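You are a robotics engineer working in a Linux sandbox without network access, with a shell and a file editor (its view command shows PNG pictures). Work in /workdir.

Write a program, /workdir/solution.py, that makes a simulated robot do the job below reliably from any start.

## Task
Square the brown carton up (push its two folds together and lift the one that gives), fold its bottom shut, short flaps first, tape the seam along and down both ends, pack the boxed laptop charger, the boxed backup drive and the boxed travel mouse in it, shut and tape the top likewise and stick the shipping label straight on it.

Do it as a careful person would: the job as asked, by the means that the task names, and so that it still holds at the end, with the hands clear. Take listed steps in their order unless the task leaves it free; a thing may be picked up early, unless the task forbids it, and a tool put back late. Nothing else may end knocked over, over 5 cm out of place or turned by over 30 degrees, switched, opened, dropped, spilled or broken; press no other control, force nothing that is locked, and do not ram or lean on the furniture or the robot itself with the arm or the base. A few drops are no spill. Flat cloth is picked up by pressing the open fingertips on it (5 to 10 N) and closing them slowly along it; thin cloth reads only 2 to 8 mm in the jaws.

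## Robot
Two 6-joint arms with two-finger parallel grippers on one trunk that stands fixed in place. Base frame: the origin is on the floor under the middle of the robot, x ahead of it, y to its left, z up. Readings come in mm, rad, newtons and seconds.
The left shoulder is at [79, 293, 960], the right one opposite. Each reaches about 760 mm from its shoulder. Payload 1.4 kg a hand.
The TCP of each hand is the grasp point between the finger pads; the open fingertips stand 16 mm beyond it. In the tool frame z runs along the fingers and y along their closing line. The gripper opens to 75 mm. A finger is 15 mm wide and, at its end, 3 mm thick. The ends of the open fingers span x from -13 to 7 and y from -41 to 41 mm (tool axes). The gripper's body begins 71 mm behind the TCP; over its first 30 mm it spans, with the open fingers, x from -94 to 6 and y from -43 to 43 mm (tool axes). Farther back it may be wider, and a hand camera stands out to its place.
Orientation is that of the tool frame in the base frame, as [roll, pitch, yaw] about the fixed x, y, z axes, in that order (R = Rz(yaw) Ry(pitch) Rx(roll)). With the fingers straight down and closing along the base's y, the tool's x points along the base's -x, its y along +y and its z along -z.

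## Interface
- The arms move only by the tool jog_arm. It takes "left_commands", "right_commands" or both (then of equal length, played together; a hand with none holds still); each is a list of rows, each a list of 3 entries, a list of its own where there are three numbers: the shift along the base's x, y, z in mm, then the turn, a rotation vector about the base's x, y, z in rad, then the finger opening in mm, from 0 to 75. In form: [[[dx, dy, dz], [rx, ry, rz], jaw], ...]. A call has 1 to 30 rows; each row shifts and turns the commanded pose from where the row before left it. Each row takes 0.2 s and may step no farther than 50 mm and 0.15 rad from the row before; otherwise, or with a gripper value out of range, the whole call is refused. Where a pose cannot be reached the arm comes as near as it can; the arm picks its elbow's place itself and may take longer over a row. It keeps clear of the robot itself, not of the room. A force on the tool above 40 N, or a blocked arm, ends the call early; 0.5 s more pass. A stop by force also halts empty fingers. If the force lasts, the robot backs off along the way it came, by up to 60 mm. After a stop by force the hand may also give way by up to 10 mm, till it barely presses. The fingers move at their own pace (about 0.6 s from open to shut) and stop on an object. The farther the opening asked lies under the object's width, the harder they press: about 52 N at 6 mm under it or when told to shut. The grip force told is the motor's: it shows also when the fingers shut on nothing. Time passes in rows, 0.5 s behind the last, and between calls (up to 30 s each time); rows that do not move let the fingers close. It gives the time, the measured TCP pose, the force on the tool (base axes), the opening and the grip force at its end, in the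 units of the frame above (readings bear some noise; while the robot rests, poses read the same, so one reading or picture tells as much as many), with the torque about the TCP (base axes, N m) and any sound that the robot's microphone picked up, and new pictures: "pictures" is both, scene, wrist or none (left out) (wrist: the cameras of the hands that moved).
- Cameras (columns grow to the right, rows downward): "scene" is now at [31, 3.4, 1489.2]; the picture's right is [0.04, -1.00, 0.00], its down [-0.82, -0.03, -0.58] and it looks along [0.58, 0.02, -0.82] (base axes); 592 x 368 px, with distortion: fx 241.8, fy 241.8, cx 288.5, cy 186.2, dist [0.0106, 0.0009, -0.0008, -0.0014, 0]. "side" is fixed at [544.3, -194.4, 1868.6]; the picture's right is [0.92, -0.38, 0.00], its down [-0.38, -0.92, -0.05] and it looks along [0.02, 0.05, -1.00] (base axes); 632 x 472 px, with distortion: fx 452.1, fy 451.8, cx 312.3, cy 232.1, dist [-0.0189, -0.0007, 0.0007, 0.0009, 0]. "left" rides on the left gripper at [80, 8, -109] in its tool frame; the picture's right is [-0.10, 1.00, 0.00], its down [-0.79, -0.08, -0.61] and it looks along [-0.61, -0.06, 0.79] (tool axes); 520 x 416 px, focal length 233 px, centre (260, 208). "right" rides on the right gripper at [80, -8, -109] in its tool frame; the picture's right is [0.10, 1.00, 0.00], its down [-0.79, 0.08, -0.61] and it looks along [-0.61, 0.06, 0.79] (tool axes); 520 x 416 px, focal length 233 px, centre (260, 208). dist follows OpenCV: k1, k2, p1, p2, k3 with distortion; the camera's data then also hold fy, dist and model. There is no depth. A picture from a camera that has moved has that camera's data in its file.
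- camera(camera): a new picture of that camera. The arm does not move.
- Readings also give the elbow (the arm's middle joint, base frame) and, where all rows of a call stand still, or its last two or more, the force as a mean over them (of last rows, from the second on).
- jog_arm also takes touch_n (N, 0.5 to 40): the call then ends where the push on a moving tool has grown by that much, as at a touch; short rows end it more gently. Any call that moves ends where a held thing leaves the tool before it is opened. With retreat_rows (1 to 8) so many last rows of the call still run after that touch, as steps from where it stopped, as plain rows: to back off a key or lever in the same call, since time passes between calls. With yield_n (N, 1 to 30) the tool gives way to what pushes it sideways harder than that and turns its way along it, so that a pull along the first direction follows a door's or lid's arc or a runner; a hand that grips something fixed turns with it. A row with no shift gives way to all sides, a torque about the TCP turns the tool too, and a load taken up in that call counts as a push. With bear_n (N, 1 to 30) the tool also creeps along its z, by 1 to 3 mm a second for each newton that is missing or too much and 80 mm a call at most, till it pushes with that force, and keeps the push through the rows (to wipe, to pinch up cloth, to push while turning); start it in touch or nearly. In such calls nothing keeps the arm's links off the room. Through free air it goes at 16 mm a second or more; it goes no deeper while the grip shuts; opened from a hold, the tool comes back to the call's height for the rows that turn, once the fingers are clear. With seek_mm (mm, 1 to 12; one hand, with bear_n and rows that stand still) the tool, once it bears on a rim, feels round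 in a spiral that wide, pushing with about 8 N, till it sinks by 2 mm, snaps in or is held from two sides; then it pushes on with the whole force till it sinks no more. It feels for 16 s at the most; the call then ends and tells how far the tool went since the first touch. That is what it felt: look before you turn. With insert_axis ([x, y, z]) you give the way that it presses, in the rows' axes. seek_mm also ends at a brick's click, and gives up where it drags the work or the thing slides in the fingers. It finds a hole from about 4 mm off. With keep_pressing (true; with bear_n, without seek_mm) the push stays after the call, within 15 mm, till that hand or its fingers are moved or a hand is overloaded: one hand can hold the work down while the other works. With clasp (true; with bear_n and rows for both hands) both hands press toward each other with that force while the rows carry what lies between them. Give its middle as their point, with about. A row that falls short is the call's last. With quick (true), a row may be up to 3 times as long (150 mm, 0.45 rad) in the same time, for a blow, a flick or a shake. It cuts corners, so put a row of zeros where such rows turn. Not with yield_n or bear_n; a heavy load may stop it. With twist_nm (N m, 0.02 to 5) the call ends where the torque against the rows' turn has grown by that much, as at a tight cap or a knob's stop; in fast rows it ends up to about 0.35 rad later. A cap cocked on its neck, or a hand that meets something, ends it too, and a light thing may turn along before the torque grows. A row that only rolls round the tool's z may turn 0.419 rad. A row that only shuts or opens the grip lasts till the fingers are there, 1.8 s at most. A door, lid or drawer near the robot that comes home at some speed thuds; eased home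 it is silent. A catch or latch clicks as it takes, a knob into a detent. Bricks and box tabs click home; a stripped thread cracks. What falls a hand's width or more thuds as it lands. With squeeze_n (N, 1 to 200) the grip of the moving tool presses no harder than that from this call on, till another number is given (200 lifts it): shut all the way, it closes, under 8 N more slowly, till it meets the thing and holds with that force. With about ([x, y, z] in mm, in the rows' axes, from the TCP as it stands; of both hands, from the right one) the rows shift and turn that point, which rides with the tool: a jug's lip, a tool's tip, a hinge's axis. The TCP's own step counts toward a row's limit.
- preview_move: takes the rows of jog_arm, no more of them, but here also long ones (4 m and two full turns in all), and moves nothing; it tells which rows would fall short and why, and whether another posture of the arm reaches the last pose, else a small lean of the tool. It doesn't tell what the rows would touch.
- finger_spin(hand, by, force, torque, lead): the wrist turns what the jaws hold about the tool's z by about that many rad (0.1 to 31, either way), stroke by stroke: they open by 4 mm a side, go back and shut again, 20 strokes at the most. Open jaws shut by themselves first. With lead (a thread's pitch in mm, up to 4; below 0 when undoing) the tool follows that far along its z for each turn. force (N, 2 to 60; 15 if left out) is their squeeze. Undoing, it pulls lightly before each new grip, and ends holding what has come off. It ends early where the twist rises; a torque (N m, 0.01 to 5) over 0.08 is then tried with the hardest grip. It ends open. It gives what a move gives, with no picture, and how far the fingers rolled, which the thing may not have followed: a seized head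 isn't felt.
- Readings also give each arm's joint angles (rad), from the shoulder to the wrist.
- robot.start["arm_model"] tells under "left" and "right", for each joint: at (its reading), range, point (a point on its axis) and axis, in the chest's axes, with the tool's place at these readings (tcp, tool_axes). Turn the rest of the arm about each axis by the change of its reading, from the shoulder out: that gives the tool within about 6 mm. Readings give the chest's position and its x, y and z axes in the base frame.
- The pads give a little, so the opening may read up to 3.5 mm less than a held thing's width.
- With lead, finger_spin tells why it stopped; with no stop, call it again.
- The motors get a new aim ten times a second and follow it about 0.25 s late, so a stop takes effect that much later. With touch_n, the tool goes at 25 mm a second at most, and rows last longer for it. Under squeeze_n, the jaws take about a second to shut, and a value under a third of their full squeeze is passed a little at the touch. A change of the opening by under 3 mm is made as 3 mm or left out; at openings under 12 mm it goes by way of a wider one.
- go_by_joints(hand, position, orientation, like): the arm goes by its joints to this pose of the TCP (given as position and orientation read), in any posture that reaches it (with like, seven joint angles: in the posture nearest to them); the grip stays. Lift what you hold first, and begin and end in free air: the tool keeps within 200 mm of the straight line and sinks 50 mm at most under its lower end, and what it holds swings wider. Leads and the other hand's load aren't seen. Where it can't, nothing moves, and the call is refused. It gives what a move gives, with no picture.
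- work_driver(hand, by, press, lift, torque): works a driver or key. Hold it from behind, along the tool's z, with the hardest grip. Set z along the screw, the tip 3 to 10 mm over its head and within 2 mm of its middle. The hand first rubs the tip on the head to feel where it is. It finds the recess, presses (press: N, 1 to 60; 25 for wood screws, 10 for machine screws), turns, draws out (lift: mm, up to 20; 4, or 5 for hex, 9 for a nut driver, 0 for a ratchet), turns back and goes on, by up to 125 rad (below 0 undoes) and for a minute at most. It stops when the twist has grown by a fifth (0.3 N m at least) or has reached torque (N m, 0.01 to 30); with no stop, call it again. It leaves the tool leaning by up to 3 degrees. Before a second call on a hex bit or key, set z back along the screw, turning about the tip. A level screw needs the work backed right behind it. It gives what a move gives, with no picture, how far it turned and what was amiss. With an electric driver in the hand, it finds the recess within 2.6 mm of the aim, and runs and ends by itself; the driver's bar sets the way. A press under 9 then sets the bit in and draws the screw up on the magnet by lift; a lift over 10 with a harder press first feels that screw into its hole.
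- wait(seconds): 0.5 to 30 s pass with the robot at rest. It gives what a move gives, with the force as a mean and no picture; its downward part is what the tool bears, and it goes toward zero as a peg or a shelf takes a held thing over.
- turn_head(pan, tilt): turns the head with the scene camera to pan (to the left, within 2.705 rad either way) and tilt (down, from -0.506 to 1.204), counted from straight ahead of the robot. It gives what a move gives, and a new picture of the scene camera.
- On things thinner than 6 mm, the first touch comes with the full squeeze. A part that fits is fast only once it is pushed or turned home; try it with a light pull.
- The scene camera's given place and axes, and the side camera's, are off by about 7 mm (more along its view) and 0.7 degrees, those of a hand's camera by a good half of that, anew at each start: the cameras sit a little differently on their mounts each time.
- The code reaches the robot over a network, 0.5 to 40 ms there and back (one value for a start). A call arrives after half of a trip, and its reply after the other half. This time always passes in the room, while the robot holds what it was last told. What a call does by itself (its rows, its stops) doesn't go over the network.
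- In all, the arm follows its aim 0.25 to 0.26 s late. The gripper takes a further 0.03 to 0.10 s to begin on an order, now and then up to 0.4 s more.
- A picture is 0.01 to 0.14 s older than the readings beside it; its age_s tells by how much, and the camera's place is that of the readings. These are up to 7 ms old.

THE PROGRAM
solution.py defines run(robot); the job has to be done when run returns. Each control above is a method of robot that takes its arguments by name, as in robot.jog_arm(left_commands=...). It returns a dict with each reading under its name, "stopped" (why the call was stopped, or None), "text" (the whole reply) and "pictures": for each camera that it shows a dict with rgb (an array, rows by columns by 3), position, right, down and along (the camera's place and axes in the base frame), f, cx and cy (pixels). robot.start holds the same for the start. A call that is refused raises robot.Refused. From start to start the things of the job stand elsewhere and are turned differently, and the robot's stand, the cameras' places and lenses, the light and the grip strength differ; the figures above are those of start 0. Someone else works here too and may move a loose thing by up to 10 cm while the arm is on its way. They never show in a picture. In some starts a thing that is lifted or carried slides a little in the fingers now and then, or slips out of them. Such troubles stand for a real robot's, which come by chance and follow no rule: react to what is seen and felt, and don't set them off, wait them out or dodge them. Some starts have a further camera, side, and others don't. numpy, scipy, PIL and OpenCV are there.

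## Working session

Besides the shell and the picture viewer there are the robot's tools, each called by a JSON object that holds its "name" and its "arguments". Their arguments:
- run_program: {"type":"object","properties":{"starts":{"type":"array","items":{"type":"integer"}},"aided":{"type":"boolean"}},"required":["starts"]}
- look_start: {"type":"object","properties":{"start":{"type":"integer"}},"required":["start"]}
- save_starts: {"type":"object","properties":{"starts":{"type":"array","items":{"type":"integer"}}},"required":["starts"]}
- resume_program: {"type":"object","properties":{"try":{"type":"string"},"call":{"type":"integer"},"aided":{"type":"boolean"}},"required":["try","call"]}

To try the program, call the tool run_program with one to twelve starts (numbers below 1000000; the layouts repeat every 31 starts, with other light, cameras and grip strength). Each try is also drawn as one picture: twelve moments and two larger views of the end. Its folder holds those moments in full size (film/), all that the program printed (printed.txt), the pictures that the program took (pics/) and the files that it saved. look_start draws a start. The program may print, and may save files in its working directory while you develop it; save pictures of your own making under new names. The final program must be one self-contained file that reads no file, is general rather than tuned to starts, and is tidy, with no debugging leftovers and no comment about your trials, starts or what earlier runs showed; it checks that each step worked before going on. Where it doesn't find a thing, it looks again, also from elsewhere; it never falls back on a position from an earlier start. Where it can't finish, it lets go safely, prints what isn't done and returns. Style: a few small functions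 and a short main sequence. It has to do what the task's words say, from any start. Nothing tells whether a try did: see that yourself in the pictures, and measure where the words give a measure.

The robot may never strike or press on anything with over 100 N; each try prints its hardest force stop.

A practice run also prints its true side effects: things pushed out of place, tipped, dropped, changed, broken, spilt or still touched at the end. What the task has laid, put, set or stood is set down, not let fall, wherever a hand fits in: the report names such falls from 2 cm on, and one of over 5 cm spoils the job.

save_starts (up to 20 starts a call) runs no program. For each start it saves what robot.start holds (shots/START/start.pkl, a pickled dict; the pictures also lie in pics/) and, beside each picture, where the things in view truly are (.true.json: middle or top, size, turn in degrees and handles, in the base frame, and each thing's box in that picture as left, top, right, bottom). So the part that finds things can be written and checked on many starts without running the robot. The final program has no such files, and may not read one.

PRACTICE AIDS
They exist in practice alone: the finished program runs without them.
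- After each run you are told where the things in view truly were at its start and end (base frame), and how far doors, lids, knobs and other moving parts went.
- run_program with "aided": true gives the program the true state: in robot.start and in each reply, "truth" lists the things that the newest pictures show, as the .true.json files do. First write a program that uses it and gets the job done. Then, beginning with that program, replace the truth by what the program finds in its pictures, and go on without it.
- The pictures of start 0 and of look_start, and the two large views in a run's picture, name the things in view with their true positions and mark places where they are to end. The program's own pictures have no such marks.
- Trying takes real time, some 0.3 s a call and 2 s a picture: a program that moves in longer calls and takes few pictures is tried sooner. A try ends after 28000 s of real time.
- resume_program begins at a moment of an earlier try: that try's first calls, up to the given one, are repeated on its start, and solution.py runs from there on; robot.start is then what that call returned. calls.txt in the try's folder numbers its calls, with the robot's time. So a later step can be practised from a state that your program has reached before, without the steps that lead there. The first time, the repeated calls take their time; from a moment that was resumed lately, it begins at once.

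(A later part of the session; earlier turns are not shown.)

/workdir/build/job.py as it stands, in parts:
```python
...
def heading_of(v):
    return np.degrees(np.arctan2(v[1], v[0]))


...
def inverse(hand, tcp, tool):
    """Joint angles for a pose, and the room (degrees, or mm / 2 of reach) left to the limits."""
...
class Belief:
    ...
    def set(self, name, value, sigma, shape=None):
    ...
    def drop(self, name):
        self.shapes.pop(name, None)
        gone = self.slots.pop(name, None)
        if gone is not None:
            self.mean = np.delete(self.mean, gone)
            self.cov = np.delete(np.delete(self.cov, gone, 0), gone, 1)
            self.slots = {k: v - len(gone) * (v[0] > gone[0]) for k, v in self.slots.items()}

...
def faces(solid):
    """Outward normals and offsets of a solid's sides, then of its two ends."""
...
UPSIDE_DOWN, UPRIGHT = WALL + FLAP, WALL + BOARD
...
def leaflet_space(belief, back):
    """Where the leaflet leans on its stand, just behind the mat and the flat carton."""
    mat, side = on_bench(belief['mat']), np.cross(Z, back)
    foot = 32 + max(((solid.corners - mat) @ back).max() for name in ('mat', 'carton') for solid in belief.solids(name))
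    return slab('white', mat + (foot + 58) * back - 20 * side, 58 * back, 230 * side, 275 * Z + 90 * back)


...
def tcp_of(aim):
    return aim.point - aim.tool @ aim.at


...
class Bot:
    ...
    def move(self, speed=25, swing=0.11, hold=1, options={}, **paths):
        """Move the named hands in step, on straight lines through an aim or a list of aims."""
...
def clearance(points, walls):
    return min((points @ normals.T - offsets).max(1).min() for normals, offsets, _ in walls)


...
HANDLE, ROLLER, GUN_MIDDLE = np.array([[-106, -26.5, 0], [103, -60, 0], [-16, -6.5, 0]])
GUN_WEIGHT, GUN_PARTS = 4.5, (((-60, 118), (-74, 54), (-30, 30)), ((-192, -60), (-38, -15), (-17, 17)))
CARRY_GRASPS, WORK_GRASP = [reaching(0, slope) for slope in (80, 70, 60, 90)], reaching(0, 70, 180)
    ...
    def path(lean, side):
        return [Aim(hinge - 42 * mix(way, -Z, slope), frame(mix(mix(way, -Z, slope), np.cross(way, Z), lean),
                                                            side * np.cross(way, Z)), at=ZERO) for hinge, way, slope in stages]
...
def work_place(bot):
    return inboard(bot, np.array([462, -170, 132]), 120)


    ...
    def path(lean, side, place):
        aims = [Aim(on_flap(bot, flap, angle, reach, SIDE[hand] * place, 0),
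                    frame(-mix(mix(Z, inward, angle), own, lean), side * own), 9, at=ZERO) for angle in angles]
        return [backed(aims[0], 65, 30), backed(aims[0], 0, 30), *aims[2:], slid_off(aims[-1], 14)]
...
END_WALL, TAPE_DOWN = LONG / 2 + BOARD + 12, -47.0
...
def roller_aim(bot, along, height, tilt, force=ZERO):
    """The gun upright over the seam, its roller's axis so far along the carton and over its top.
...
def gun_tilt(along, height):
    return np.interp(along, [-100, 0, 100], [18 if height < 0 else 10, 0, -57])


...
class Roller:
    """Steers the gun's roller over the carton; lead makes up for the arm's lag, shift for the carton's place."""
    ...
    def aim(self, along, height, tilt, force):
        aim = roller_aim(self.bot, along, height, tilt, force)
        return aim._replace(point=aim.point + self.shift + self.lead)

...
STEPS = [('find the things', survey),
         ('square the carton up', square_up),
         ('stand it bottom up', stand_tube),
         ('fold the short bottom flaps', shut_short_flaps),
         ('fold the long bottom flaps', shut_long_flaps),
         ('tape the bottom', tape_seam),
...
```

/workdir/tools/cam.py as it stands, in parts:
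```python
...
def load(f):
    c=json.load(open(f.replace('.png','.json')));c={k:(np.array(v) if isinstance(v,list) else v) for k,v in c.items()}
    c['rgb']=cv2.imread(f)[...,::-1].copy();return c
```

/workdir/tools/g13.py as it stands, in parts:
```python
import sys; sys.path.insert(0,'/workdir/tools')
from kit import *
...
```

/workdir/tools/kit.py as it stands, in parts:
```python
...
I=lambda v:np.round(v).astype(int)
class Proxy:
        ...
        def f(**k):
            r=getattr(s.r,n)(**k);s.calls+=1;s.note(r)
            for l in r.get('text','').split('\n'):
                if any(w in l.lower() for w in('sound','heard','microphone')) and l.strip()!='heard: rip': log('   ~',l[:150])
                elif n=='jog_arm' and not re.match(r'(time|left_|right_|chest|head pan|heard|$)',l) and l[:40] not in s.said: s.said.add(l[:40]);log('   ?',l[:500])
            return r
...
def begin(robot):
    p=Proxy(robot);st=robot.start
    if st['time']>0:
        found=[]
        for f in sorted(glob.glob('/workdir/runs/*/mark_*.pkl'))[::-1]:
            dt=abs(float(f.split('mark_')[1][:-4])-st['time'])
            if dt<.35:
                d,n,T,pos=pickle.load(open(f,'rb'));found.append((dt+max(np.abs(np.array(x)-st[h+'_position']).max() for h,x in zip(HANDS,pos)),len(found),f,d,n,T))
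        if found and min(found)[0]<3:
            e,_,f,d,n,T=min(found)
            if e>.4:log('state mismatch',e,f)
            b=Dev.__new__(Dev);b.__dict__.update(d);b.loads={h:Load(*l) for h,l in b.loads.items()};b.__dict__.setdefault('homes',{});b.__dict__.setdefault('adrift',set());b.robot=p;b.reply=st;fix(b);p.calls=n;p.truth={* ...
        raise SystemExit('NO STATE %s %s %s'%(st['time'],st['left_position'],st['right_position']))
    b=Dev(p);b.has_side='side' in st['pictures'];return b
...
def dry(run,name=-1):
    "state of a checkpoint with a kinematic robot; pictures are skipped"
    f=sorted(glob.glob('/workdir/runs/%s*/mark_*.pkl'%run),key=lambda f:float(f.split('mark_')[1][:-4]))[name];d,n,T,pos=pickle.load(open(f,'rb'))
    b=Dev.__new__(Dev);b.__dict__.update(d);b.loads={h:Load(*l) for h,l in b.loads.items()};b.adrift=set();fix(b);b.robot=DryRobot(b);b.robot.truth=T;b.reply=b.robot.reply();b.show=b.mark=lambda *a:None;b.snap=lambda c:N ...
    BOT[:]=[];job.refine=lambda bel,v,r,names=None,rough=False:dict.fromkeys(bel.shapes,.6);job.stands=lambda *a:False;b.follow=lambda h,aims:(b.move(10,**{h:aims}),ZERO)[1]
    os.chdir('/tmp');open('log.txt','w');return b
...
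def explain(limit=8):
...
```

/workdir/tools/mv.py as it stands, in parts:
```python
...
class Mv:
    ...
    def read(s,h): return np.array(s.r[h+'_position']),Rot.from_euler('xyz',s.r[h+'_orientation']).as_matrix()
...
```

```bash
cd /workdir && cat > /tmp/b.py <<'EOF'
import sys; sys.path.insert(0,'/workdir/tools')
from kit import *
best={}
for d in sorted(glob.glob('/workdir/runs/*_start*'),key=lambda s:int(os.path.basename(s).split('_')[0])):
    ms=sorted(glob.glob(d+'/mark_*.pkl'),key=lambda f:float(f.split('mark_')[1][:-4]))
    if ms and float(ms[0].split('mark_')[1][:-4])<200: best[int(d.split('start')[1])%31]=os.path.basename(d)
print(best, [k for k in range(31) if k not in best])
def pts(aim):
    axes = aim.tool @ WORK_GRASP.T
    bulk=np.vstack([list(product(*part)) for part in GUN_PARTS])
    return tcp_of(aim)+(bulk-HANDLE)@axes.T
for k in sorted(best):
    try:
        b=dry(best[k]+'/../'+best[k],0)
        b.fixtures=[(*faces(leaflet_space(b.belief,b.edge[0])),False)]
        flat=b.belief['carton'];wp=work_place(b);b.belief.drop('carton')
        b.belief.set('carton',np.r_[wp,0,90,90,90,90],[1]*8,partial(box_shape,UPRIGHT))
        c=[round(clearance(pts(roller_aim(b,*a)),b.fixtures)) for a in [(-170,30,0),(-END_WALL-28,TAPE_DOWN,18),(-END_WALL,TAPE_DOWN,18)]]
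        print(k,'edge',round(heading_of(b.edge[0])),round(b.edge[1]),'mat',I(b.belief['mat']),'flat',I(flat),'wp',I(wp),c)
    except Exception as e: print(k,repr(e)[:80])
EOF
python3 /tmp/b.py
```

```text
{22: '136_start53', 1: '112_start1', 27: '031_start27', 17: '131_start17', 13: '113_start13', 4: '136_start35', 2: '108_start2', 8: '131_start8', 25: '131_start25', 0: '131_start0', 9: '121_start102', 7: '131_start100', 10: '110_start10', 5: '121_start5', 19: '110_start19', 6: '110_start6', 30: '110_start30', 3: '131_start3', 11: '110_start11', 28: '113_start28', 12: '113_start12', 14: '131_start14', 18: '136_start49', 20: '136_start51', 16: '136_start47', 15: '136_start46', 23: '136_start54', 21: '136_start52'} [24, 26, 29]
0 edge -1 323 mat [ 550 -130    0] flat [ 527 -158  -85] wp [ 462 -170  132] [118, 104, 122]
1 edge 0 244 mat [ 451 -130    0] flat [ 452 -147 -131] wp [ 462 -170  132] [24, 9, 27]
2 edge 0 289 mat [ 500 -130    0] flat [ 477 -145 -116] wp [ 462 -170  132] [70, 55, 73]
3 edge 0 289 mat [503 -29   1] flat [469 -90 -63] wp [ 462 -170  132] [82, 66, 84]
4 edge 0 239 mat [ 448 -127    0] flat [ 404 -184  -10] wp [ 462 -170  132] [64, 50, 68]
5 edge 0 279 mat [500 -80   0] flat [ 494 -132 -114] wp [ 462 -170  132] [70, 56, 73]
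6 edge -1 317 mat [552 -30   0] flat [504 -93 -78] wp [ 462 -170  132] [118, 104, 122]
7 edge 0 284 mat [ 500 -130    0] flat [ 408 -149  -79] wp [ 462 -170  132] [70, 56, 73]
8 edge -1 338 mat [ 551 -130    0] flat [ 469 -153 -101] wp [ 462 -170  132] [119, 105, 123]
9 edge -2 330 mat [ 551 -130    0] flat [ 482 -139  -52] wp [ 462 -170  132] [119, 105, 123]
10 edge 0 239 mat [451 -80   0] flat [ 449 -161  -63] wp [ 462 -170  132] [61, 47, 65]
11 edge -1 317 mat [ 551 -130    0] flat [ 502 -165  -90] wp [ 462 -170  132] [119, 105, 123]
12 edge 0 324 mat [550 -80   0] flat [ 476 -159  -77] wp [ 462 -170  132] [118, 103, 121]
13 edge 0 244 mat [ 451 -130    0] flat [ 452 -147 -131] wp [ 462 -170  132] [24, 10, 28]
14 edge 0 319 mat [ 551 -130    0] flat [ 487 -190  -74] wp [ 462 -170  132] [120, 105, 123]
15 edge 0 319 mat [ 547 -131    0] flat [ 451 -185  -91] wp [ 462 -170  132] [115, 101, 118]
16 edge -2 336 mat [ 556 -126    1] flat [ 508 -162  -90] wp [ 462 -170  132] [123, 110, 128]
17 edge -2 329 mat [ 550 -130    0] flat [ 499 -186  -72] wp [ 462 -170  132] [117, 103, 121]
18 edge 0 294 mat [507 -17   0] flat [ 437 -257   -8] wp [ 462 -170  132] [94, 78, 96]
19 edge 0 289 mat [ 499 -131    0] flat [ 422 -173  -25] wp [ 462 -170  132] [91, 77, 94]
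20 edge -1 286 mat [499 -33   0] flat [447 -84 -97] wp [ 462 -170  132] [74, 52, 70]
21 edge -1 319 mat [ 546 -135    0] flat [ 496 -170  -90] wp [ 462 -170  132] [112, 98, 116]
22 edge -45 186 mat [ 434 -129  -45] flat [ 418  -94 -137] wp [ 462 -170  132] [-32, -28, -55]
23 edge -1 324 mat [ 551 -137   -1] flat [ 535 -129  -98] wp [ 462 -170  132] [115, 101, 119]
25 edge -1 343 mat [ 597 -131   -1] flat [ 562 -202 -116] wp [ 462 -170  132] [160, 146, 164]
27 AttributeError("'Dev' object has no attribute 'edge'")
28 edge 0 284 mat [500 -30   0] flat [ 451 -103    5] wp [ 462 -170  132] [102, 87, 105]
30 edge -1 291 mat [ 498 -131    0] flat [ 446 -224  -86] wp [ 462 -170  132] [66, 52, 70]
```

```bash
cd /workdir && cat tools/g5.py; ls tools; cat src/68_turn.py; sed -n 140,160p src/62_square.py; python3 - <<'EOF'
import json,glob
for k in (24,26,27,29):
    f=glob.glob('/workdir/shots/%d/pics/*side*.true.json'%k) or glob.glob('/workdir/shots/%d/pics/*scene*.true.json'%k)
    if not f: print(k,'none');continue
    T=json.load(open(f[0]));T=T if isinstance(T,list) else T.get('things',T)
    print(k,[(t['name'][:14],[round(x) for x in t['centre'][:2]],t.get('yaw')) for t in T if t['name'] in('brown carton','red tape gun','shipping label') or 'boxed' in t['name'] and 'goal' not in t['name'] or 'mat' in t['name']])
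EOF
```

```text
import sys; sys.path.insert(0,'/workdir/tools')
from kit import *
explain(int(sys.argv[3]) if len(sys.argv)>3 else 6)
for x,y,psi in eval(sys.argv[1]):
  for rm in eval(sys.argv[2]):
    b=dry('108_start2',2);b.belief.set('carton',[x,y,psi,-16*(rm>100),0,0,0,-5],[1]*8,partial(box_shape,rm));b.travel(left=REST,right=REST)
    print(x,y,psi,rm);job.work_place=lambda b:np.array([x,y,psi]);shut_short_flaps(b);succeeds(shut_long_flaps,b)
__pycache__
ba0.py
ba1.py
ba2.py
ba3.py
ba4.py
ba5.py
bl.py
build.py
cam.py
col.py
crop.py
d1.py
d2.py
d3.py
design.py
dev.py
ed.py
edge.py
exp_sq.py
exp_sq2.py
exp_tip.py
f1.py
f2.py
final.py
fitcaps.py
fitcaps2.py
g1.py
g10.py
g11.py
g12.py
g13.py
g2.py
g3.py
g4.py
g5.py
g6.py
g7.py
g8.py
g9.py
geo.py
h1.py
h2.py
kfit.py
kin.py
kit.py
last.py
lay.py
layouts.pkl
layouts.py
lg
mont.py
mv.py
off.py
parts.py
plan_view.py
q1.py
rp.py
s1.py
s2.py
s3.py
s4.py
s5.py
s6.py
s7.py
seg
sm
sol
steps.py
tv.py


# ---------------------------------------------------------------- turning the carton over

AXLE_HEIGHT, AXLE_OFF, CLASP = 100.0, 50.0, 12.0


def foremost(tool, direction):
    """The corner of the shut fingertips that leads in a direction."""
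    return TIP + np.clip(tool.T @ direction * 5, -1, 1) * [10, 3, 0]


def roll_over(bot, place):
    """Lift the carton between two fingertips on its ends, so that it swings onto its far wall; tells whether it has."""
    pose, solids = bot.belief['carton'], bot.belief.solids('carton')
    along, around = level(pose[2]), obstacles(bot, ['carton'])
    axle, lying = on_bench(pose, AXLE_HEIGHT) + AXLE_OFF * level(pose[2] + 90), SHORT / 2 + BOARD + AXLE_OFF
    heights = AXLE_HEIGHT + np.array([0, 5, 12, 24, 36, 48, 58, 66, 70, 60, 45, lying - AXLE_HEIGHT])
    middles = [on_bench(axle + share * (on_bench(place) - axle), height) for share, height in zip(np.linspace(0, 1, 12), heights)]
    scenes = [around + [(normals @ spin.T, offsets - normals @ axle + normals @ spin.T @ middle, True)
                        for normals, offsets in map(faces, solids)]
              for middle, angle in zip(middles, (0, 2, 6, 12, 20, 30, 45, 65, 80, 90, 90, 90)) for spin in [turn(along, angle)]]

    def pivots(hand):
        inward = -SIDE[hand] * along
        for tool in sorted((tool for tool in TOOLS if inward @ tool[:, 2] > 0.4), key=lambda tool: -inward @ tool[:, 2]):
            yield [Aim(middle - (LONG / 2 + BOARD + off) * inward, tool, 0, at=foremost(tool, inward))
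                   for middle, off in zip(middles + middles[::11], [0] * 12 + [26] * 2)]
    paths = {hand: choose(bot, hand, pivots(hand), scenes + scenes[::11], enough=12)[:12] for hand in HANDS}
    leads = dict.fromkeys(HANDS, ZERO)

    def both(step, off=0, push=0):
        return {hand: aims[step]._replace(point=aims[step].point + leads[hand] + off * SIDE[hand] * along,
                                          force=-push * SIDE[hand] * along) for hand, aims in paths.items()}
    for hand, aim in both(0, 26).items():
        go(bot, hand, aim)
    for step, off, push in [(0, 16, 0), (0, 8, 0), (0, 0, 0), (0, 0, CLASP / 2)] + [(k, 0, CLASP) for k in range(12)]:
        bot.move(6, **both(step, off, push))
        misses = {hand: bot.where(hand, aims[step].at).point - aims[step].point for hand, aims in paths.items()}
        leads = {hand: leads[hand] - 0.6 * (miss - (miss @ along) * along) for hand, miss in misses.items()}
        bot.note('clasp', step, *[np.round(np.array([along, np.cross(along, Z), Z]) @ v).astype(int) for v in (*misses.values(), *leads.values())])
        if step in (4, 6, 8, 10, 11): bot.show()  # DEV
        if push and (misses['right'] - misses['left']) @ along > 22:
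            bot.note('RETRY slipped at', step)
            break
    bot.move(**both(step))
    bot.move(10, **both(step, 26))
    if step > 5:
        bot.belief.set('carton', [*middles[step][:2], pose[2]], [1, 1, 1], lying_shape)
    watch_carton(bot, np.pad([12, 12, 6], (0, len(bot.belief['carton']) - 3)))
    return step > 5


def lying_shape(pose):
    """The carton on its far wall, about the axle that it swung on; its top flaps point along v."""
    origin, u, v = placed(pose)
    half = (UPSIDE_DOWN + BOARD) / 2
    return [slab('card', origin + (AXLE_HEIGHT - half) * v, (LONG / 2 + BOARD) * u, half * v, (SHORT + 2 * BOARD) * Z)]


def turn_over(bot):
    """Turn the carton onto its taped bottom, in two quarter turns."""
    place = work_place(bot)
    if not any(roll_over(bot, place) for _ in range(3)):
        raise Trouble('the carton slips from the fingertips')
    bot.mark('lying')
    origin, _, v = placed(bot.belief['carton'])
    tip_up(bot, origin + (AXLE_HEIGHT - FLAP) * v + (SHORT + 1.5 * BOARD) * Z, -v, place, UPRIGHT)
    watch_carton(bot, [15, 15, 8, 1, 5, 5, 5, 10])
    bot.grip('right', 45)
    bot.move(15, right=aims[10])
    bot.belief.set('carton', [*place, 0, 0, 0, 0, -5], [1] * 8, partial(box_shape, height))


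def work_place(bot):
    return inboard(bot, np.array([462, -170, 132]), 120)


def stand_tube(bot):
    """Stand the squared carton on its top flaps; it sways as it is set down."""
    pose, place = bot.belief['carton'], work_place(bot)
    ahead, sway = placed(pose)[2], -30 * level(place[2])
    hinge = np.mean(creases(pose)[2:], 0) + BOARD / 2 * Z - WALL / 2 * ahead
    tip_up(bot, hinge, ahead, place + sway, UPSIDE_DOWN)
    bot.belief.mean[bot.belief.slots['carton'][:3]] = place
    watch_carton(bot, [15, 15, 8, 8, 5, 5, 5, 10])
24 [('boxed laptop c', [419, 189], -89.0), ('boxed backup d', [520, 74], -35.0), ('boxed travel m', [464, 325], -55.0), ('shipping label', [646, 159], -90.0)]
26 [('brown carton', [518, -107], -97.0), ('boxed laptop c', [401, 109], 5.0), ('boxed backup d', [542, 112], -84.0), ('boxed travel m', [488, 261], 66.0), ('shipping label', [639, 67], -94.0)]
27 [('boxed laptop c', [439, 90], 80.0), ('boxed backup d', [536, 127], 74.0), ('boxed travel m', [435, 234], -76.0), ('shipping label', [659, 93], -94.0)]
29 [('brown carton', [525, -211], -75.0), ('boxed laptop c', [437, 112], 98.0), ('boxed backup d', [543, 65], -122.0), ('boxed travel m', [469, 271], -34.0), ('shipping label', [671, 59], -80.0)]
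```

```bash
cd /workdir && cat src/70_pack.py src/72_label.py; sed -n 95,143p src/62_square.py
```

```text
# ---------------------------------------------------------------- packing

PACKING = {'charger': (1, 0), 'drive': (-1, 0), 'mouse': (-1, ITEMS['drive'][3])}
ROW, ITEM_SQUEEZE, OVER_FLAPS = 28.0, 18, 240.0
Grasp = namedtuple('Grasp', 'axes at')
Grasp.__doc__ = "The tool frame in an item's axes, and the middle of the item's top in the tool frame."


def item_grasps(pitches=(0,), tilts=(0,), twists=(0,), offsets=(0,)):
    """Grasps across an item's width, the straightest first."""
    ways = sorted(product(pitches, tilts, twists, offsets), key=lambda way: np.abs(way) @ [1, 5, 3, 2])
    return [Grasp(axes, offset * axes[0]) for pitch, tilt, twist, offset in ways for side in (1, -1)
            for axes in [turn(Z, twist) @ turn(X, tilt) @ frame(-Z, side * X) @ turn(Y, pitch)]]


GRASPS = {'right': item_grasps(), 'left': item_grasps(range(-40, 31, 10), (0, 10, -10), (0, 12, -12), (0, 24, -24))}


def item_path(name, pose, grasp, opened=True):
    """Aims from above down to the top of an item that lies at pose."""
    top, tool = on_bench(pose, ITEMS[name][3] + 3), turn(Z, pose[2]) @ grasp.axes
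    jaw = min(75, ITEMS[name][2] + 16 + 30 * np.sqrt(1 - grasp.axes[1, 1] ** 2)) if opened else None
    return [Aim(top + up * Z - back * tool[:, 2], tool, jaw, at=grasp.at) for up, back in ((30, 45), (20, 12), (0, 0))]


def item_bulk(name):
    """Points on an item's sides, about the middle of its top."""
    _, length, width, height = ITEMS[name]
    return np.array(list(product(np.linspace(-length, length, 5) / 2, (-width / 2, width / 2), (0, -height))))


def pick_path(bot, hand, name):
    return choose(bot, hand, (item_path(name, bot.belief[name], grasp) for grasp in GRASPS[hand]),
                  [obstacles(bot, [name])], enough=14, needed=5 if hand == 'right' else -3)


def pick_item(bot, hand, name):
    """Go over an item, look whether it is still there, and lift it; gives the grasp once the fingers have straightened it."""
    go(bot, other_hand(hand), REST)
    hover = pick_path(bot, hand, name)[0]
    grasp = Grasp(turn(Z, -bot.belief[name][2]) @ hover.tool, hover.at)
    go(bot, hand, hover)
    confirm(bot, name, hand)
    aims = item_path(name, bot.belief[name], grasp, False)
    bot.move(10, hold=0, **{hand: aims[1]})
    bot.arrive(hand, aims[2])
    if not -5 < bot.grip(hand, 0, ITEM_SQUEEZE) - ITEMS[name][2] < 8:
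        raise Trouble(f'the {name} is not in the fingers')
    bot.belief.drop(name)
    bot.loads[hand] = Load(1.5, grasp.at, item_bulk(name) @ grasp.axes + grasp.at)
    bot.move(15, **{hand: aims[1::-1]})
    return Grasp(frame(-Z, X) @ rot(np.arcsin(grasp.axes[2, 0]) * Y), grasp.at * [1, 0, 1])


def put_item(bot, hand, name, aims):
    """Carry an item along some aims, let it go at the last, and come back the same way."""
    go(bot, hand, aims[0])
    bot.move(15, hold=0, **{hand: aims[:-2]})
    lead = bot.arrive(hand, aims[-2])
    bot.move(6, hold=2, **{hand: aims[-1]._replace(point=aims[-1].point + lead)})
    bot.show('put ' + name)
    if bot.gap(hand) < ITEMS[name][2] - 5:
        raise Trouble(f'the {name} has slipped from the fingers')
    bot.grip(hand, ITEMS[name][2] + 5)
    bot.loads[hand] = Load()
    bot.move(18, **{hand: aims[-2::-1]})


def hand_over(bot, name):
    """Set an item down with the left hand where the right one can take it."""
    grasp, walls = pick_item(bot, 'left', name), obstacles(bot)

    def room(spot):
        outline = on_bench(spot, ITEMS[name][3]) + item_bulk(name) @ turn(Z, spot[2]).T
        yield min((outline @ bot.edge[0] - bot.edge[1]).min(), clearance(outline, walls))
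        for hand, grasps in (('left', [grasp]), ('right', GRASPS['right'])):
            yield max(min(ease(hand, aim, 75, walls) for aim in item_path(name, spot, g)[::2]) for g in grasps)
    spots = sorted(product(range(300, 501, 20), range(-40, 161, 20), range(0, 360, 15)),
                   key=lambda spot: np.linalg.norm(np.subtract(spot, (340, 60, 140))))
    spot, least = best_of(spots, room, 18)
    bot.note('spot', spot, least)
    put_item(bot, 'left', name, item_path(name, spot, grasp, False))
    bot.belief.set(name, spot, [5, 5, 4], SOUGHT[name][0])


def stow_path(bot, name):
    """Aims from over the flaps down to an item's place in the carton; the hand's body stays near the middle."""
    (origin, u, v), (row, under) = placed(bot.belief['carton']), PACKING[name]
    heights = [*np.linspace(OVER_FLAPS, 85 + under / 2, 7), 2 * BOARD + under + ITEMS[name][3] + 11]
    return [Aim(origin - 4 * u + np.interp(height, [105, 180], [row * ROW, 0]) * v + height * Z,
                turn(u, np.interp(height, [105, OVER_FLAPS], [row * 15, -16])) @ frame(-Z, u), at=ZERO)
            for height in heights]


def pack(bot, name):
    if not succeeds(pick_path, bot, 'right', name):
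        hand_over(bot, name)
    pick_item(bot, 'right', name)
    go(bot, 'right', stow_path(bot, name)[0])
    glance(bot, ['scene', 'right'], 'carton', [4, 4, 2, 1, 3, 3, 3, 3])
    put_item(bot, 'right', name, stow_path(bot, name))


def pack_all(bot):
    for name in PACKING:
        persist(bot, name, HANDS, pack, name)
    watch_carton(bot, [8, 8, 4, 1, 4, 4, 4, 4])


# ---------------------------------------------------------------- the label

LABEL_LONG, LABEL_WIDE, FEEDER_TOP, OFF_SEAM = 114.0, 76.0, 75.0, 18.0


def label_aim(point, heading, slope, grasp, jaw=None, along=2.0):
    """The hand on the end of a label that points along a heading and down; a place along the label is at point."""
    return Aim(point, reaching(heading, slope) @ grasp, jaw, at=along * grasp[2])


def peel_path(bot, grasp):
    origin, _, v = placed(bot.belief['feeder'])
    end, heading = origin - LABEL_LONG / 2 * v + FEEDER_TOP * Z, heading_of(v)
    return [label_aim(end + out * v + up * Z, heading, 20, grasp, jaw) for out, up, jaw in
            ((-56, 20, 30), (0, 0, 30), (-20, 6, 0), (-80, 46, 0), (-90, 110, 0))]


def on_top(bot, along, across, up=0.0):
    """A point over the shut carton, measured from the middle of the label's place."""
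    origin, u, v = placed(bot.belief['carton'])
    return origin + along * u + (OFF_SEAM + across) * v + (UPRIGHT + BOARD / 2 + up) * Z


def lay_path(bot, grasp):
    """Aims that touch the label's free end down, and then draw the open fingers off it."""
    heading = bot.belief['carton'][2] - 180
    return [label_aim(on_top(bot, back - LABEL_LONG / 2, 0, up), heading, slope, grasp, jaw, LABEL_LONG + 2)
            for back, up, slope, jaw in ((0, 50, 25, 0), (0, 8, 25, 0), (0, 0, 15, 0), (40, 8, 15, 12), (70, 50, 25, 12))]


def label_grasp(bot):
    grasps = [turn(Z, roll) @ turn(Y, lean) for lean in (0, 12, -12, 24, -24, 36, -36) for roll in (90, -90)]
    walls = obstacles(bot, touched=['feeder', 'carton'])
    aims = choose(bot, 'left', (peel_path(bot, grasp) + lay_path(bot, grasp) for grasp in grasps), [walls], enough=12)
    return reaching(bot.belief['feeder'][2] + 90, 20).T @ aims[0].tool


def take_label(bot):
    """Pinch the end of the label that overhangs the feeder, and draw it off; gives the grasp."""
    go(bot, 'right', REST)
    look_at(bot, 'left', on_bench(bot.belief['feeder'], FEEDER_TOP))
    confirm(bot, 'feeder', 'left')
    grasp = label_grasp(bot)
    go(bot, 'left', peel_path(bot, grasp)[0])
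    glance(bot, ['scene', 'left'], 'feeder', [3, 3, 2])
    aims = peel_path(bot, grasp)
    lead = bot.arrive('left', aims[1])
    bot.show('at label', 'left')
    bot.grip('left', 0)
    bot.move(5, left=aims[2]._replace(point=aims[2].point + lead))
    bot.move(8, left=aims[3:])
    outline = list(product((-LABEL_WIDE / 2, LABEL_WIDE / 2), (-10, 10), np.linspace(0, LABEL_LONG, 4)))
    bot.loads['left'] = Load(bulk=np.array(outline)[:, [1, 0, 2]] @ grasp)
    bot.show('label')
    return grasp


def dab(bot, aim):
    bot.move(15, hold=0, right=[aim._replace(point=aim.point + up * Z) for up in (10, 3)])
    bot.move(right=aim._replace(force=-12 * Z))
    bot.move(hold=0, right=aim._replace(point=aim.point + 10 * Z))


def stick_label(bot, grasp):
    """Lay the label along the seam, pin its free end, let go, and press it on all over."""
    go(bot, 'left', lay_path(bot, grasp)[0])
    glance(bot, CAMERAS, 'carton', [4, 4, 2, 0.3, 1, 1, 1, 1])
    aims, along = lay_path(bot, grasp), level(bot.belief['carton'][2])
    pin = choose(bot, 'right', ([Aim(on_top(bot, -38, 0, up), tool, 0) for up in (45, 12, 0)] for tool in TOOLS
                                if tool[2, 2] < -0.7 and -0.2 < along @ tool[:, 2] < 0.3),
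                 [obstacles(bot, touched=['carton'])], aims[2:3], 20)
    bot.move(10, left=aims[1])
    bot.arrive('left', aims[2], 8)
    bot.loads['left'] = Load()
    go(bot, 'right', pin[0])
    bot.move(8, right=pin[1:])
    bot.move(right=bot.shifted('right', force=-8 * Z))
    bot.show('pinned', 'left')
    bot.grip('left', 12)
    bot.move(8, left=aims[3:])
    bot.show('laid', 'left')
    go(bot, 'left', REST)
    bot.move(right=pin[0])
    spots = [(place, across) for place in (-19, 0, 19) for across in (0, 14, 28, -14, -28)]
    aims = choose(bot, 'right', ([Aim(on_top(bot, *spot), tool, 54) for spot in spots]
                                 for tool in straddling(along, (80, 70, 60))), [obstacles(bot, ['carton'])])
    go(bot, 'right', aims[0]._replace(point=aims[0].point + 45 * Z))
    for aim in aims:
        dab(bot, aim)
    withdraw(bot, 'right')
    go(bot, 'right', REST)


def label_carton(bot):
    stick_label(bot, persist(bot, 'feeder', ['left'], take_label))
    bot.belief.mean[bot.belief.slots['carton'][3]] = 87
    watch_carton(bot, [10, 10, 5, 5])


def open_fold(bot, pushes):
    slide_flat(bot)
    stop_low_fold(bot)
    crack(bot, next(pushes))


def square_up(bot):
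    persist(bot, 'gun', ['right'], park_gun)
    persist(bot, 'carton', HANDS, open_fold, cycle((22, 25, 28)), tries=6)
    fold_over(bot)


def tip_up(bot, hinge, ahead, place, height):
    """Lift the lying carton by the upper long flap that points at the robot, and stand it on its far end.

    height is that of the flap's hinge once the carton stands.
    """
    onward, width = level(place[2] - 90), SHORT + 1.5 * BOARD

    def tilted(angle):
        return on_bench(place) + (26 - width / 2) * onward + turn(np.cross(onward, Z), angle) @ (width * onward + height * Z)
    stages = [(hinge - 85 * ahead + 30 * Z, ahead, 35), (hinge - 75 * ahead - 12 * Z, ahead, 32),
              (hinge - 12 * Z, ahead, 32), (hinge, ahead, 32), (hinge + 50 * Z + 10 * ahead, ahead, 55),
              (tilted(35) + 16 * Z, onward, 72), *((tilted(angle), onward, 72) for angle in (31, 20, 11, 1)),
              (tilted(1) + 70 * Z - 45 * onward, onward, 72)]

    def path(lean, side):
        return [Aim(hinge - 42 * mix(way, -Z, slope), frame(mix(mix(way, -Z, slope), np.cross(way, Z), lean),
                                                            side * np.cross(way, Z)), at=ZERO) for hinge, way, slope in stages]
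    go(bot, 'left', REST)
    aims = choose(bot, 'right', (path(lean, side) for lean in (0, 15, -15, 30, -30) for side in (1, -1)),
                  [obstacles(bot, ['carton'])], enough=14)
    go(bot, 'right', aims[0]._replace(jaw=75))
    bot.move(15, right=aims[1:4])
    if not 0.7 < bot.grip('right', 0) < 8:
        raise Trouble('the flap is not in the fingers')
    bot.move(12, right=aims[4])
    bot.move(12, hold=2, right=aims[5])
    bot.move(8, right=aims[6:8])
    bot.grip('right', 30)
    bot.move(8, right=aims[8:10])
    bot.grip('right', 45)
    bot.move(15, right=aims[10])
    bot.belief.set('carton', [*place, 0, 0, 0, 0, -5], [1] * 8, partial(box_shape, height))
```

```bash
cd /workdir && cat > tools/g14.py <<'EOF'
"dry run of the job from a checkpoint, at given work places: g14 RUN mark first last places limit"
import sys; sys.path.insert(0,'/workdir/tools')
from kit import *
explain(int(sys.argv[6]) if len(sys.argv)>6 else 4)
class Ears(list):
    def clear(s): pass
    def count(s,x): return 9
    def __contains__(s,x): return True
    def __iadd__(s,o): return s
job.confirm=lambda *a:None
def pts(aim):
    axes = aim.tool @ WORK_GRASP.T
    bulk=np.vstack([list(product(*part)) for part in GUN_PARTS])
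    return tcp_of(aim)+(bulk-HANDLE)@axes.T
for place in eval(sys.argv[5]):
    b=dry(sys.argv[1],int(sys.argv[2]));b.heard=Ears();print('PLACE',place)
    if place: job.work_place=lambda b:np.array(place,float)
    grip=b.grip
    def g(hand,jaw,squeeze=200):
        f=sys._getframe(1);b.robot.gap={'take_gun':22,'pick_item':54}.get(f.f_code.co_name,2.5) if jaw==0 else 2.5
        return grip(hand,jaw,squeeze)
    b.grip=g;low=[99,None];to=Roller.to
    def rto(s,along,height,*a,**k):
        aim=roller_aim(b,along,height,gun_tilt(along,height));r=min(2*inverse('right',tcp_of(aim),aim.tool)[1],99)
        if r<low[0]: low[:]=r,(along,height)
        b.move(6,right=aim)
    Roller.to=rto
    for k in range(int(sys.argv[3]),int(sys.argv[4])+1):
        low[0]=99
        try: STEPS[k][1](b)
        except Trouble as e: print('  step',k,e)
        if k in(5,10): print('  tape room',I(low[0]),low[1],'leaflet',[round(clearance(pts(roller_aim(b,*a)),b.fixtures)) for a in [(-170,30,0),(-END_WALL-28,TAPE_DOWN,18),(-END_WALL,TAPE_DOWN,18)]])
    print('  ways',[l.strip() for l in open('log.txt') if '# way' in l])
EOF
time python3 tools/g14.py 136_start53 1 2 6 "[(462,-170,132),(420,-125,132),(440,-110,132),(455,-95,132)]" 4 2>&1 | cut -c1-230
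```

```text
PLACE (462, -170, 132)
   tip_up right (1, 67, -129) ['0:-0 arm8~w3', '1:-1 arm9~w3']
   look_at left (-59, 55, 0) []
   look_at right (43, 55, 0) []
   pinch_flap left (-43, 50, 6) []
   flap_path right (74, 72, 75) []
   pinch_flap right (-33, 64, 16) []
   flap_path left (-48, 40, -90) []
   flap_path right (42, 70, 0) []
   pinch_flap left (-41, 27, 46) ['6:3 [  3 -13 -27]~w-7t']
   pinch_flap left (-55, 27, -46) ['6:3 [  3   9 -12]~w-6t']
   press_long_flaps left (-48, 50, 0) []
   hold_beside_seam left (-88, 30, -90) []
   look_at left (-59, 55, 0) []
   look_at right (43, 55, 0) []
  tape room 28 (-120.5, np.float64(-13.0)) leaflet [-55, -50, -37]
   roll_over left (-40, 20, 0) []
   roll_over right (100, 60, 30) ['0:-9 [-35   9 -12]~w-6t', '1:-9 [-35   9 -12]~w-6t', '2:-9 [-35   9 -12]~w-6t', '3:-9 [-35   9 -12]~w-6t', '4:-9 [-35   9 -12]~w-6t', '5:-9 [-35   9 -12]~w-6t', '6:-18 room[ -4  62  29  97  61 -7
   look_at left (-59, 55, 0) []
   look_at right (43, 55, 0) []
   roll_over left (-40, 20, 0) []
   roll_over right (100, 60, 30) ['0:-9 [-35   9 -12]~w-6t', '1:-9 [-35   9 -12]~w-6t', '2:-9 [-35   9 -12]~w-6t', '3:-9 [-35   9 -12]~w-6t', '4:-9 [-35   9 -12]~w-6t', '5:-9 [-35   9 -12]~w-6t', '6:-18 room[ -4  62  29  97  61 -7
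   look_at left (-59, 55, 0) []
   look_at right (43, 55, 0) []
   roll_over left (-40, 20, 0) []
   roll_over right (100, 60, 30) ['0:-9 [-35   9 -12]~w-6t', '1:-9 [-35   9 -12]~w-6t', '2:-9 [-35   9 -12]~w-6t', '3:-9 [-35   9 -12]~w-6t', '4:-9 [-35   9 -12]~w-6t', '5:-9 [-35   9 -12]~w-6t', '6:-18 room[ -4  62  29  97  61 -7
   look_at left (-59, 55, 0) []
   look_at right (43, 55, 0) []
  step 6 the carton slips from the fingertips
  ways ['# way left 1 -6 [58, 14]', '# way left 1 -6 [58, 14]', '# way left 1 -6 [58, 14]']
PLACE (420, -125, 132)
   tip_up right (1, 67, -129) ['0:-0 arm8~w3', '1:-1 arm9~w3']
   look_at left (-75, 55, 0) []
   look_at right (51, 55, 0) []
   pinch_flap left (-43, 50, 6) []
   flap_path right (84, 72, 60) []
   pinch_flap right (-33, 64, 16) []
   flap_path left (-48, 40, -90) []
   flap_path right (42, 70, 0) []
   pinch_flap left (-41, 27, 46) ['6:3 [  3 -13 -27]~w-7t']
   pinch_flap left (-55, 27, -46) ['6:3 [  3   9 -12]~w-6t']
   press_long_flaps left (-48, 50, 0) []
   hold_beside_seam left (-88, 30, -90) []
   look_at left (-75, 55, 0) []
   look_at right (51, 55, 0) []
  tape room 53 (125.5, -4) leaflet [0, -5, 22]
   roll_over left (-60, 20, 0) []
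   roll_over right (80, 40, 30) ['12:-1 arm1~w-17']
   look_at left (-75, 55, 0) []
   look_at right (51, 55, 0) []
   roll_over left (-60, 20, 0) []
   roll_over right (80, 40, 30) ['12:-1 arm1~w-17']
   look_at left (-75, 55, 0) []
   look_at right (51, 55, 0) []
   roll_over left (-60, 20, 0) []
   roll_over right (80, 40, 30) ['12:-1 arm1~w-17']
   look_at left (-75, 55, 0) []
   look_at right (51, 55, 0) []
  step 6 the carton slips from the fingertips
  ways ['# way left 1 -6 [58, 13]', '# way left 1 -4 [16, 58]', '# way left 1 -6 [58, 13]', '# way left 1 -4 [16, 58]', '# way left 1 -6 [58, 13]', '# way left 1 -4 [16, 58]']
PLACE (440, -110, 132)
   tip_up right (1, 67, -129) ['0:-0 arm8~w3', '1:-1 arm9~w3']
   look_at left (-72, 55, 0) []
   look_at right (52, 55, 0) []
   pinch_flap left (-43, 50, 6) []
   flap_path right (84, 72, 60) []
   pinch_flap right (-33, 64, 16) []
   flap_path left (-48, 40, -90) []
   flap_path right (42, 70, 0) []
   pinch_flap left (-41, 27, 46) ['6:3 [  3 -13 -27]~w-7t']
   pinch_flap left (-55, 27, -46) ['6:3 [  3   9 -12]~w-6t']
   press_long_flaps left (-48, 50, 0) []
   hold_beside_seam left (-68, 40, -45) ['4:0 arm10~other[-93 -42 -72]', '5:3 [  86    0 -124]~w-2', '6:3 [  86    0 -124]~w-2', '7:3 [  86    0 -124]~w-2']
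   look_at left (-72, 55, 0) []
   look_at right (52, 55, 0) []
  tape room 59 (125.5, -4) leaflet [-3, -8, 19]
   roll_over left (-60, 20, 0) []
   roll_over right (80, 40, 30) ['12:-1 arm1~w-17']
   look_at left (-72, 55, 0) []
   look_at right (52, 55, 0) []
   roll_over left (-60, 20, 0) []
   roll_over right (80, 40, 30) ['12:-1 arm1~w-17']
   look_at left (-72, 55, 0) []
   look_at right (52, 55, 0) []
   roll_over left (-60, 20, 0) []
   roll_over right (80, 40, 30) ['12:-1 arm1~w-17']
   look_at left (-72, 55, 0) []
   look_at right (52, 55, 0) []
  step 6 the carton slips from the fingertips
  ways []
PLACE (455, -95, 132)
   tip_up right (1, 67, -129) ['0:-0 arm8~w3', '1:-1 arm9~w3']
   look_at left (-70, 55, 0) []
   look_at right (52, 55, 0) []
   pinch_flap left (-43, 50, 6) []
   flap_path right (84, 72, 60) []
   pinch_flap right (-33, 64, 16) []
   flap_path left (-48, 40, -90) []
   flap_path right (42, 70, 0) []
   pinch_flap left (-41, 27, 46) ['6:3 [  3 -13 -27]~w-7t']
   pinch_flap left (-55, 27, -46) ['6:3 [  3   9 -12]~w-6t']
   press_long_flaps left (-48, 50, 0) []
   hold_beside_seam left (-68, 30, -45) ['0:-5 [3 4 3]~w-3t', '1:-5 [3 4 3]~w-3t', '2:-5 [3 4 3]~w-3t', '3:-5 [3 4 3]~w-3t', '4:-5 [3 4 3]~w-3t', '5:-5 [3 4 3]~w-3t', '6:-5 [3 4 3]~w-3t', '7:-5 [3 4 3]~w-3t']
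   look_at left (-70, 55, 0) []
   look_at right (52, 55, 0) []
  tape room 58 (-120.5, np.float64(-13.0)) leaflet [-3, -8, 19]
   roll_over left (-40, 20, 30) []
   roll_over right (80, 40, 30) ['12:2 arm1~w-17']
   look_at left (-70, 55, 0) []
   look_at right (52, 55, 0) []
   roll_over left (-40, 20, 30) []
   roll_over right (80, 40, 30) ['12:2 arm1~w-17']
   look_at left (-70, 55, 0) []
   look_at right (52, 55, 0) []
   roll_over left (-40, 20, 30) []
   roll_over right (80, 40, 30) ['12:2 arm1~w-17']
   look_at left (-70, 55, 0) []
   look_at right (52, 55, 0) []
  step 6 the carton slips from the fingertips
  ways []
real	0m41.189s
user	0m40.513s
sys	0m0.102s
```

```bash
cd /workdir && python3 - <<'EOF'
import glob,re,os
for d in sorted(glob.glob('runs/1[1-3]*_start*')):
    try: L=open(d+'/log.txt').read().split('\n')
    except: continue
    for i,l in enumerate(L):
        if '# pressed' in l:
            fit=[x for x in L[max(0,i-25):i] if 'fit glance' in x]
            cr=[x for x in L[max(0,i-40):i] if '> creased' in x]
            f=re.sub(' +',' ',fit[-1]) if fit else ''
            c=re.findall(r'[bf][bt]f=[\d.-]+',cr[-1]) if cr else ''
            pl=[x for x in L[max(0,i-25):i] if x.startswith('press_lon')]
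            print(os.path.basename(d),f.split(']')[0].split()[-2:],f.split('ERR')[-1] if 'ERR' in f else '',c,re.sub(' +',' ',l)[10:], re.sub(' +',' ',pl[-1]).split('e [')[1].split(']')[0] if pl else '')
EOF
```

```text
116_start12 ['41.4', '34.']  along -3.0 across -3.0 yaw -0.1 ['bbf=34.3', 'fbf=40.4']  [-0.5 1.8 3.2] 
121_start100 ['40.7', '33.5']  along -2.2 across -2.3 yaw -0.3 ['bbf=34.0', 'fbf=40.8']  [-2.7 1.6 3.6] -3 3 -2
121_start102 ['41.2', '30.5']  along -3.7 across -2.2 yaw 0.1 ['bbf=31.1', 'fbf=41.2']  [-1.6 1.9 4.1] -3 2 -2
121_start102 ['40.2', '38.7']  along -2.1 across -1.6 yaw -0.1 ['bbf=90.0', 'btf=40.4', 'ftf=39.3']  [-2.5 2.9 3.6] -2 1 6
121_start14 ['40.9', '35.5']  along -5.9 across -5.1 yaw -0.2 ['bbf=36.0', 'fbf=40.9']  [-2.2 -0.5 4.1] -2 -1 -1
121_start25 ['40.2', '33.7']  along -0.5 across -4.9 yaw -0.7 ['bbf=34.1', 'fbf=40.5']  [-1.2 1.1 2.9] -2 1 -1
121_start3 ['41.', '30.6']  along -2.6 across 0.6 yaw 0.3 ['bbf=31.1', 'fbf=41.2']  [-3.1 1.8 0.9] -3 1 -4
121_start5 ['40.', '31.3']  along -0.8 across -3.9 yaw -0.2 ['bbf=31.8', 'fbf=40.5']  [-2.4 3.4 0.6] -4 1 -1
121_start5 ['39.6', '38.4']  along 0.6 across -3.0 yaw -0.4 ['bbf=90.0', 'btf=40.0', 'ftf=38.8']  [-2. 4.5 3.4] -1 4 4
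131_start0 ['40.6', '30.']  along -0.6 across -2.2 yaw 0.1 ['bbf=30.4', 'fbf=40.9', 'ftf=1.6']  [1.6 1.5 3.6] -3 1 -2
131_start0 ['40.1', '38.9']  along 1.5 across -3.0 yaw -0.1 ['bbf=90.0', 'btf=40.2', 'fbf=90.0', 'ftf=39.3']  [0.5 3.6 3. ] -3 1 4
131_start100 ['41.', '29.9']  along -2.4 across -2.7 yaw -0.0 ['bbf=30.3', 'fbf=41.0']  [-3.8 0.7 4. ] -4 1 -1
131_start17 ['40.5', '34.8']  along -2.3 across -2.9 yaw 0.1 ['bbf=35.2', 'fbf=40.9']  [0.1 2. 2.7] -4 2 -5
131_start17 ['40.', '38.5']  along 0.3 across -2.9 yaw -0.1 ['bbf=90.0', 'btf=40.1', 'fbf=90.0', 'ftf=39.0']  [-1. 1.6 3.8] -3 1 8
131_start25 ['40.5', '35.2']  along -0.4 across -4.4 yaw -1.1 ['bbf=35.7', 'fbf=40.9']  [-2.4 0.8 2.9] -3 2 -3
131_start25 ['40.4', '39.']  along 0.8 across -5.1 yaw -0.7 ['bbf=90.0', 'btf=40.5', 'fbf=90.0', 'ftf=39.4']  [-0.2 2.5 3. ] -2 5 4
131_start3 ['40.7', '33.7']  along -2.7 across 0.1 yaw 0.3 ['bbf=34.2', 'fbf=40.9']  [-0.9 0.4 3.7] -3 0 -2
131_start3 ['40.', '38.4']  along -0.7 across 0.2 yaw 0.3 ['btf=40.0', 'fbf=90.0', 'ftf=38.8']  [-2.4 2.2 1.5] -1 4 0
136_start35 ['40.5', '33.6']  along -2.2 across -4.3 yaw -0.3 ['bbf=34.1', 'fbf=40.9']  [-0.4 0.5 2.3] -4 0 -5
136_start35 ['39.9', '38.8']  along -0.4 across -5.8 yaw -0.6 ['bbf=90.0', 'btf=40.1', 'fbf=90.0', 'ftf=39.2']  [-0.4 0.9 1.1] -4 2 -1
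136_start46 ['40.6', '33.7']  along -1.8 across -2.1 yaw 0.1 ['bbf=30.5', 'fbf=41.1']  [ 2.9 -2.8 5.7] -1 0 5
136_start46 ['39.4', '38.8']  along -1.2 across -0.7 yaw -0.1 ['btf=39.6', 'ftf=39.4']  [-1.3 1.5 4.4] -6 1 5
136_start47 ['40.6', '33.5']  along -3.3 across -1.8 yaw 0.4 ['bbf=33.9', 'fbf=41.2']  [-1.7 1.1 2.7] -5 -1 -3
136_start47 ['38.8', '38.1']  along -2.4 across -0.7 yaw 0.4 ['bbf=90.0', 'btf=39.2', 'fbf=90.0', 'ftf=38.6']  [-1.8 2. 1.8] -5 0 8
136_start49 ['41.', '35.8']  along -1.1 across -3.9 yaw -0.4 ['bbf=36.2', 'fbf=41.1']  [0.1 1.2 5.2] -1 1 -1
136_start49 ['41.', '39.2']  along 2.5 across -5.1 yaw -0.2 ['btf=41.0', 'ftf=39.5']  [-0.3 2.1 3.2] -2 0 3
136_start51 ['40.4', '29.7']  along -0.6 across -4.4 yaw -0.3 ['bbf=30.2', 'fbf=40.6']  [ -7.6 11.4 -10. ]  0 -4 4
136_start52 ['40.8', '31.1']  along 1.8 across -6.0 yaw -0.4 ['bbf=31.7', 'fbf=41.1']  [0.8 0.6 4.2] -4 2 -6
136_start52 ['38.9', '38.']  along 1.8 across -5.8 yaw -0.6 ['btf=38.9', 'ftf=38.4']  [-0.7 1.3 4. ] -3 -1 7
136_start53 ['41.1', '29.8']  along 0.8 across -2.3 yaw -0.2 ['bbf=30.4', 'fbf=41.4']  [ 2.7 -1.4 5.7] -2 -2 5
136_start54 ['40.8', '33.5']  along 2.3 across -7.4 yaw -0.7 ['bbf=33.9', 'fbf=41.0']  [1. 3.7 5.5]  0 0 -1
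136_start54 ['39.4', '37.9']  along 5.0 across -8.3 yaw -1.1 ['btf=39.1', 'ftf=38.4']  [-1.7 2.3 3.3] -2 3 7
```

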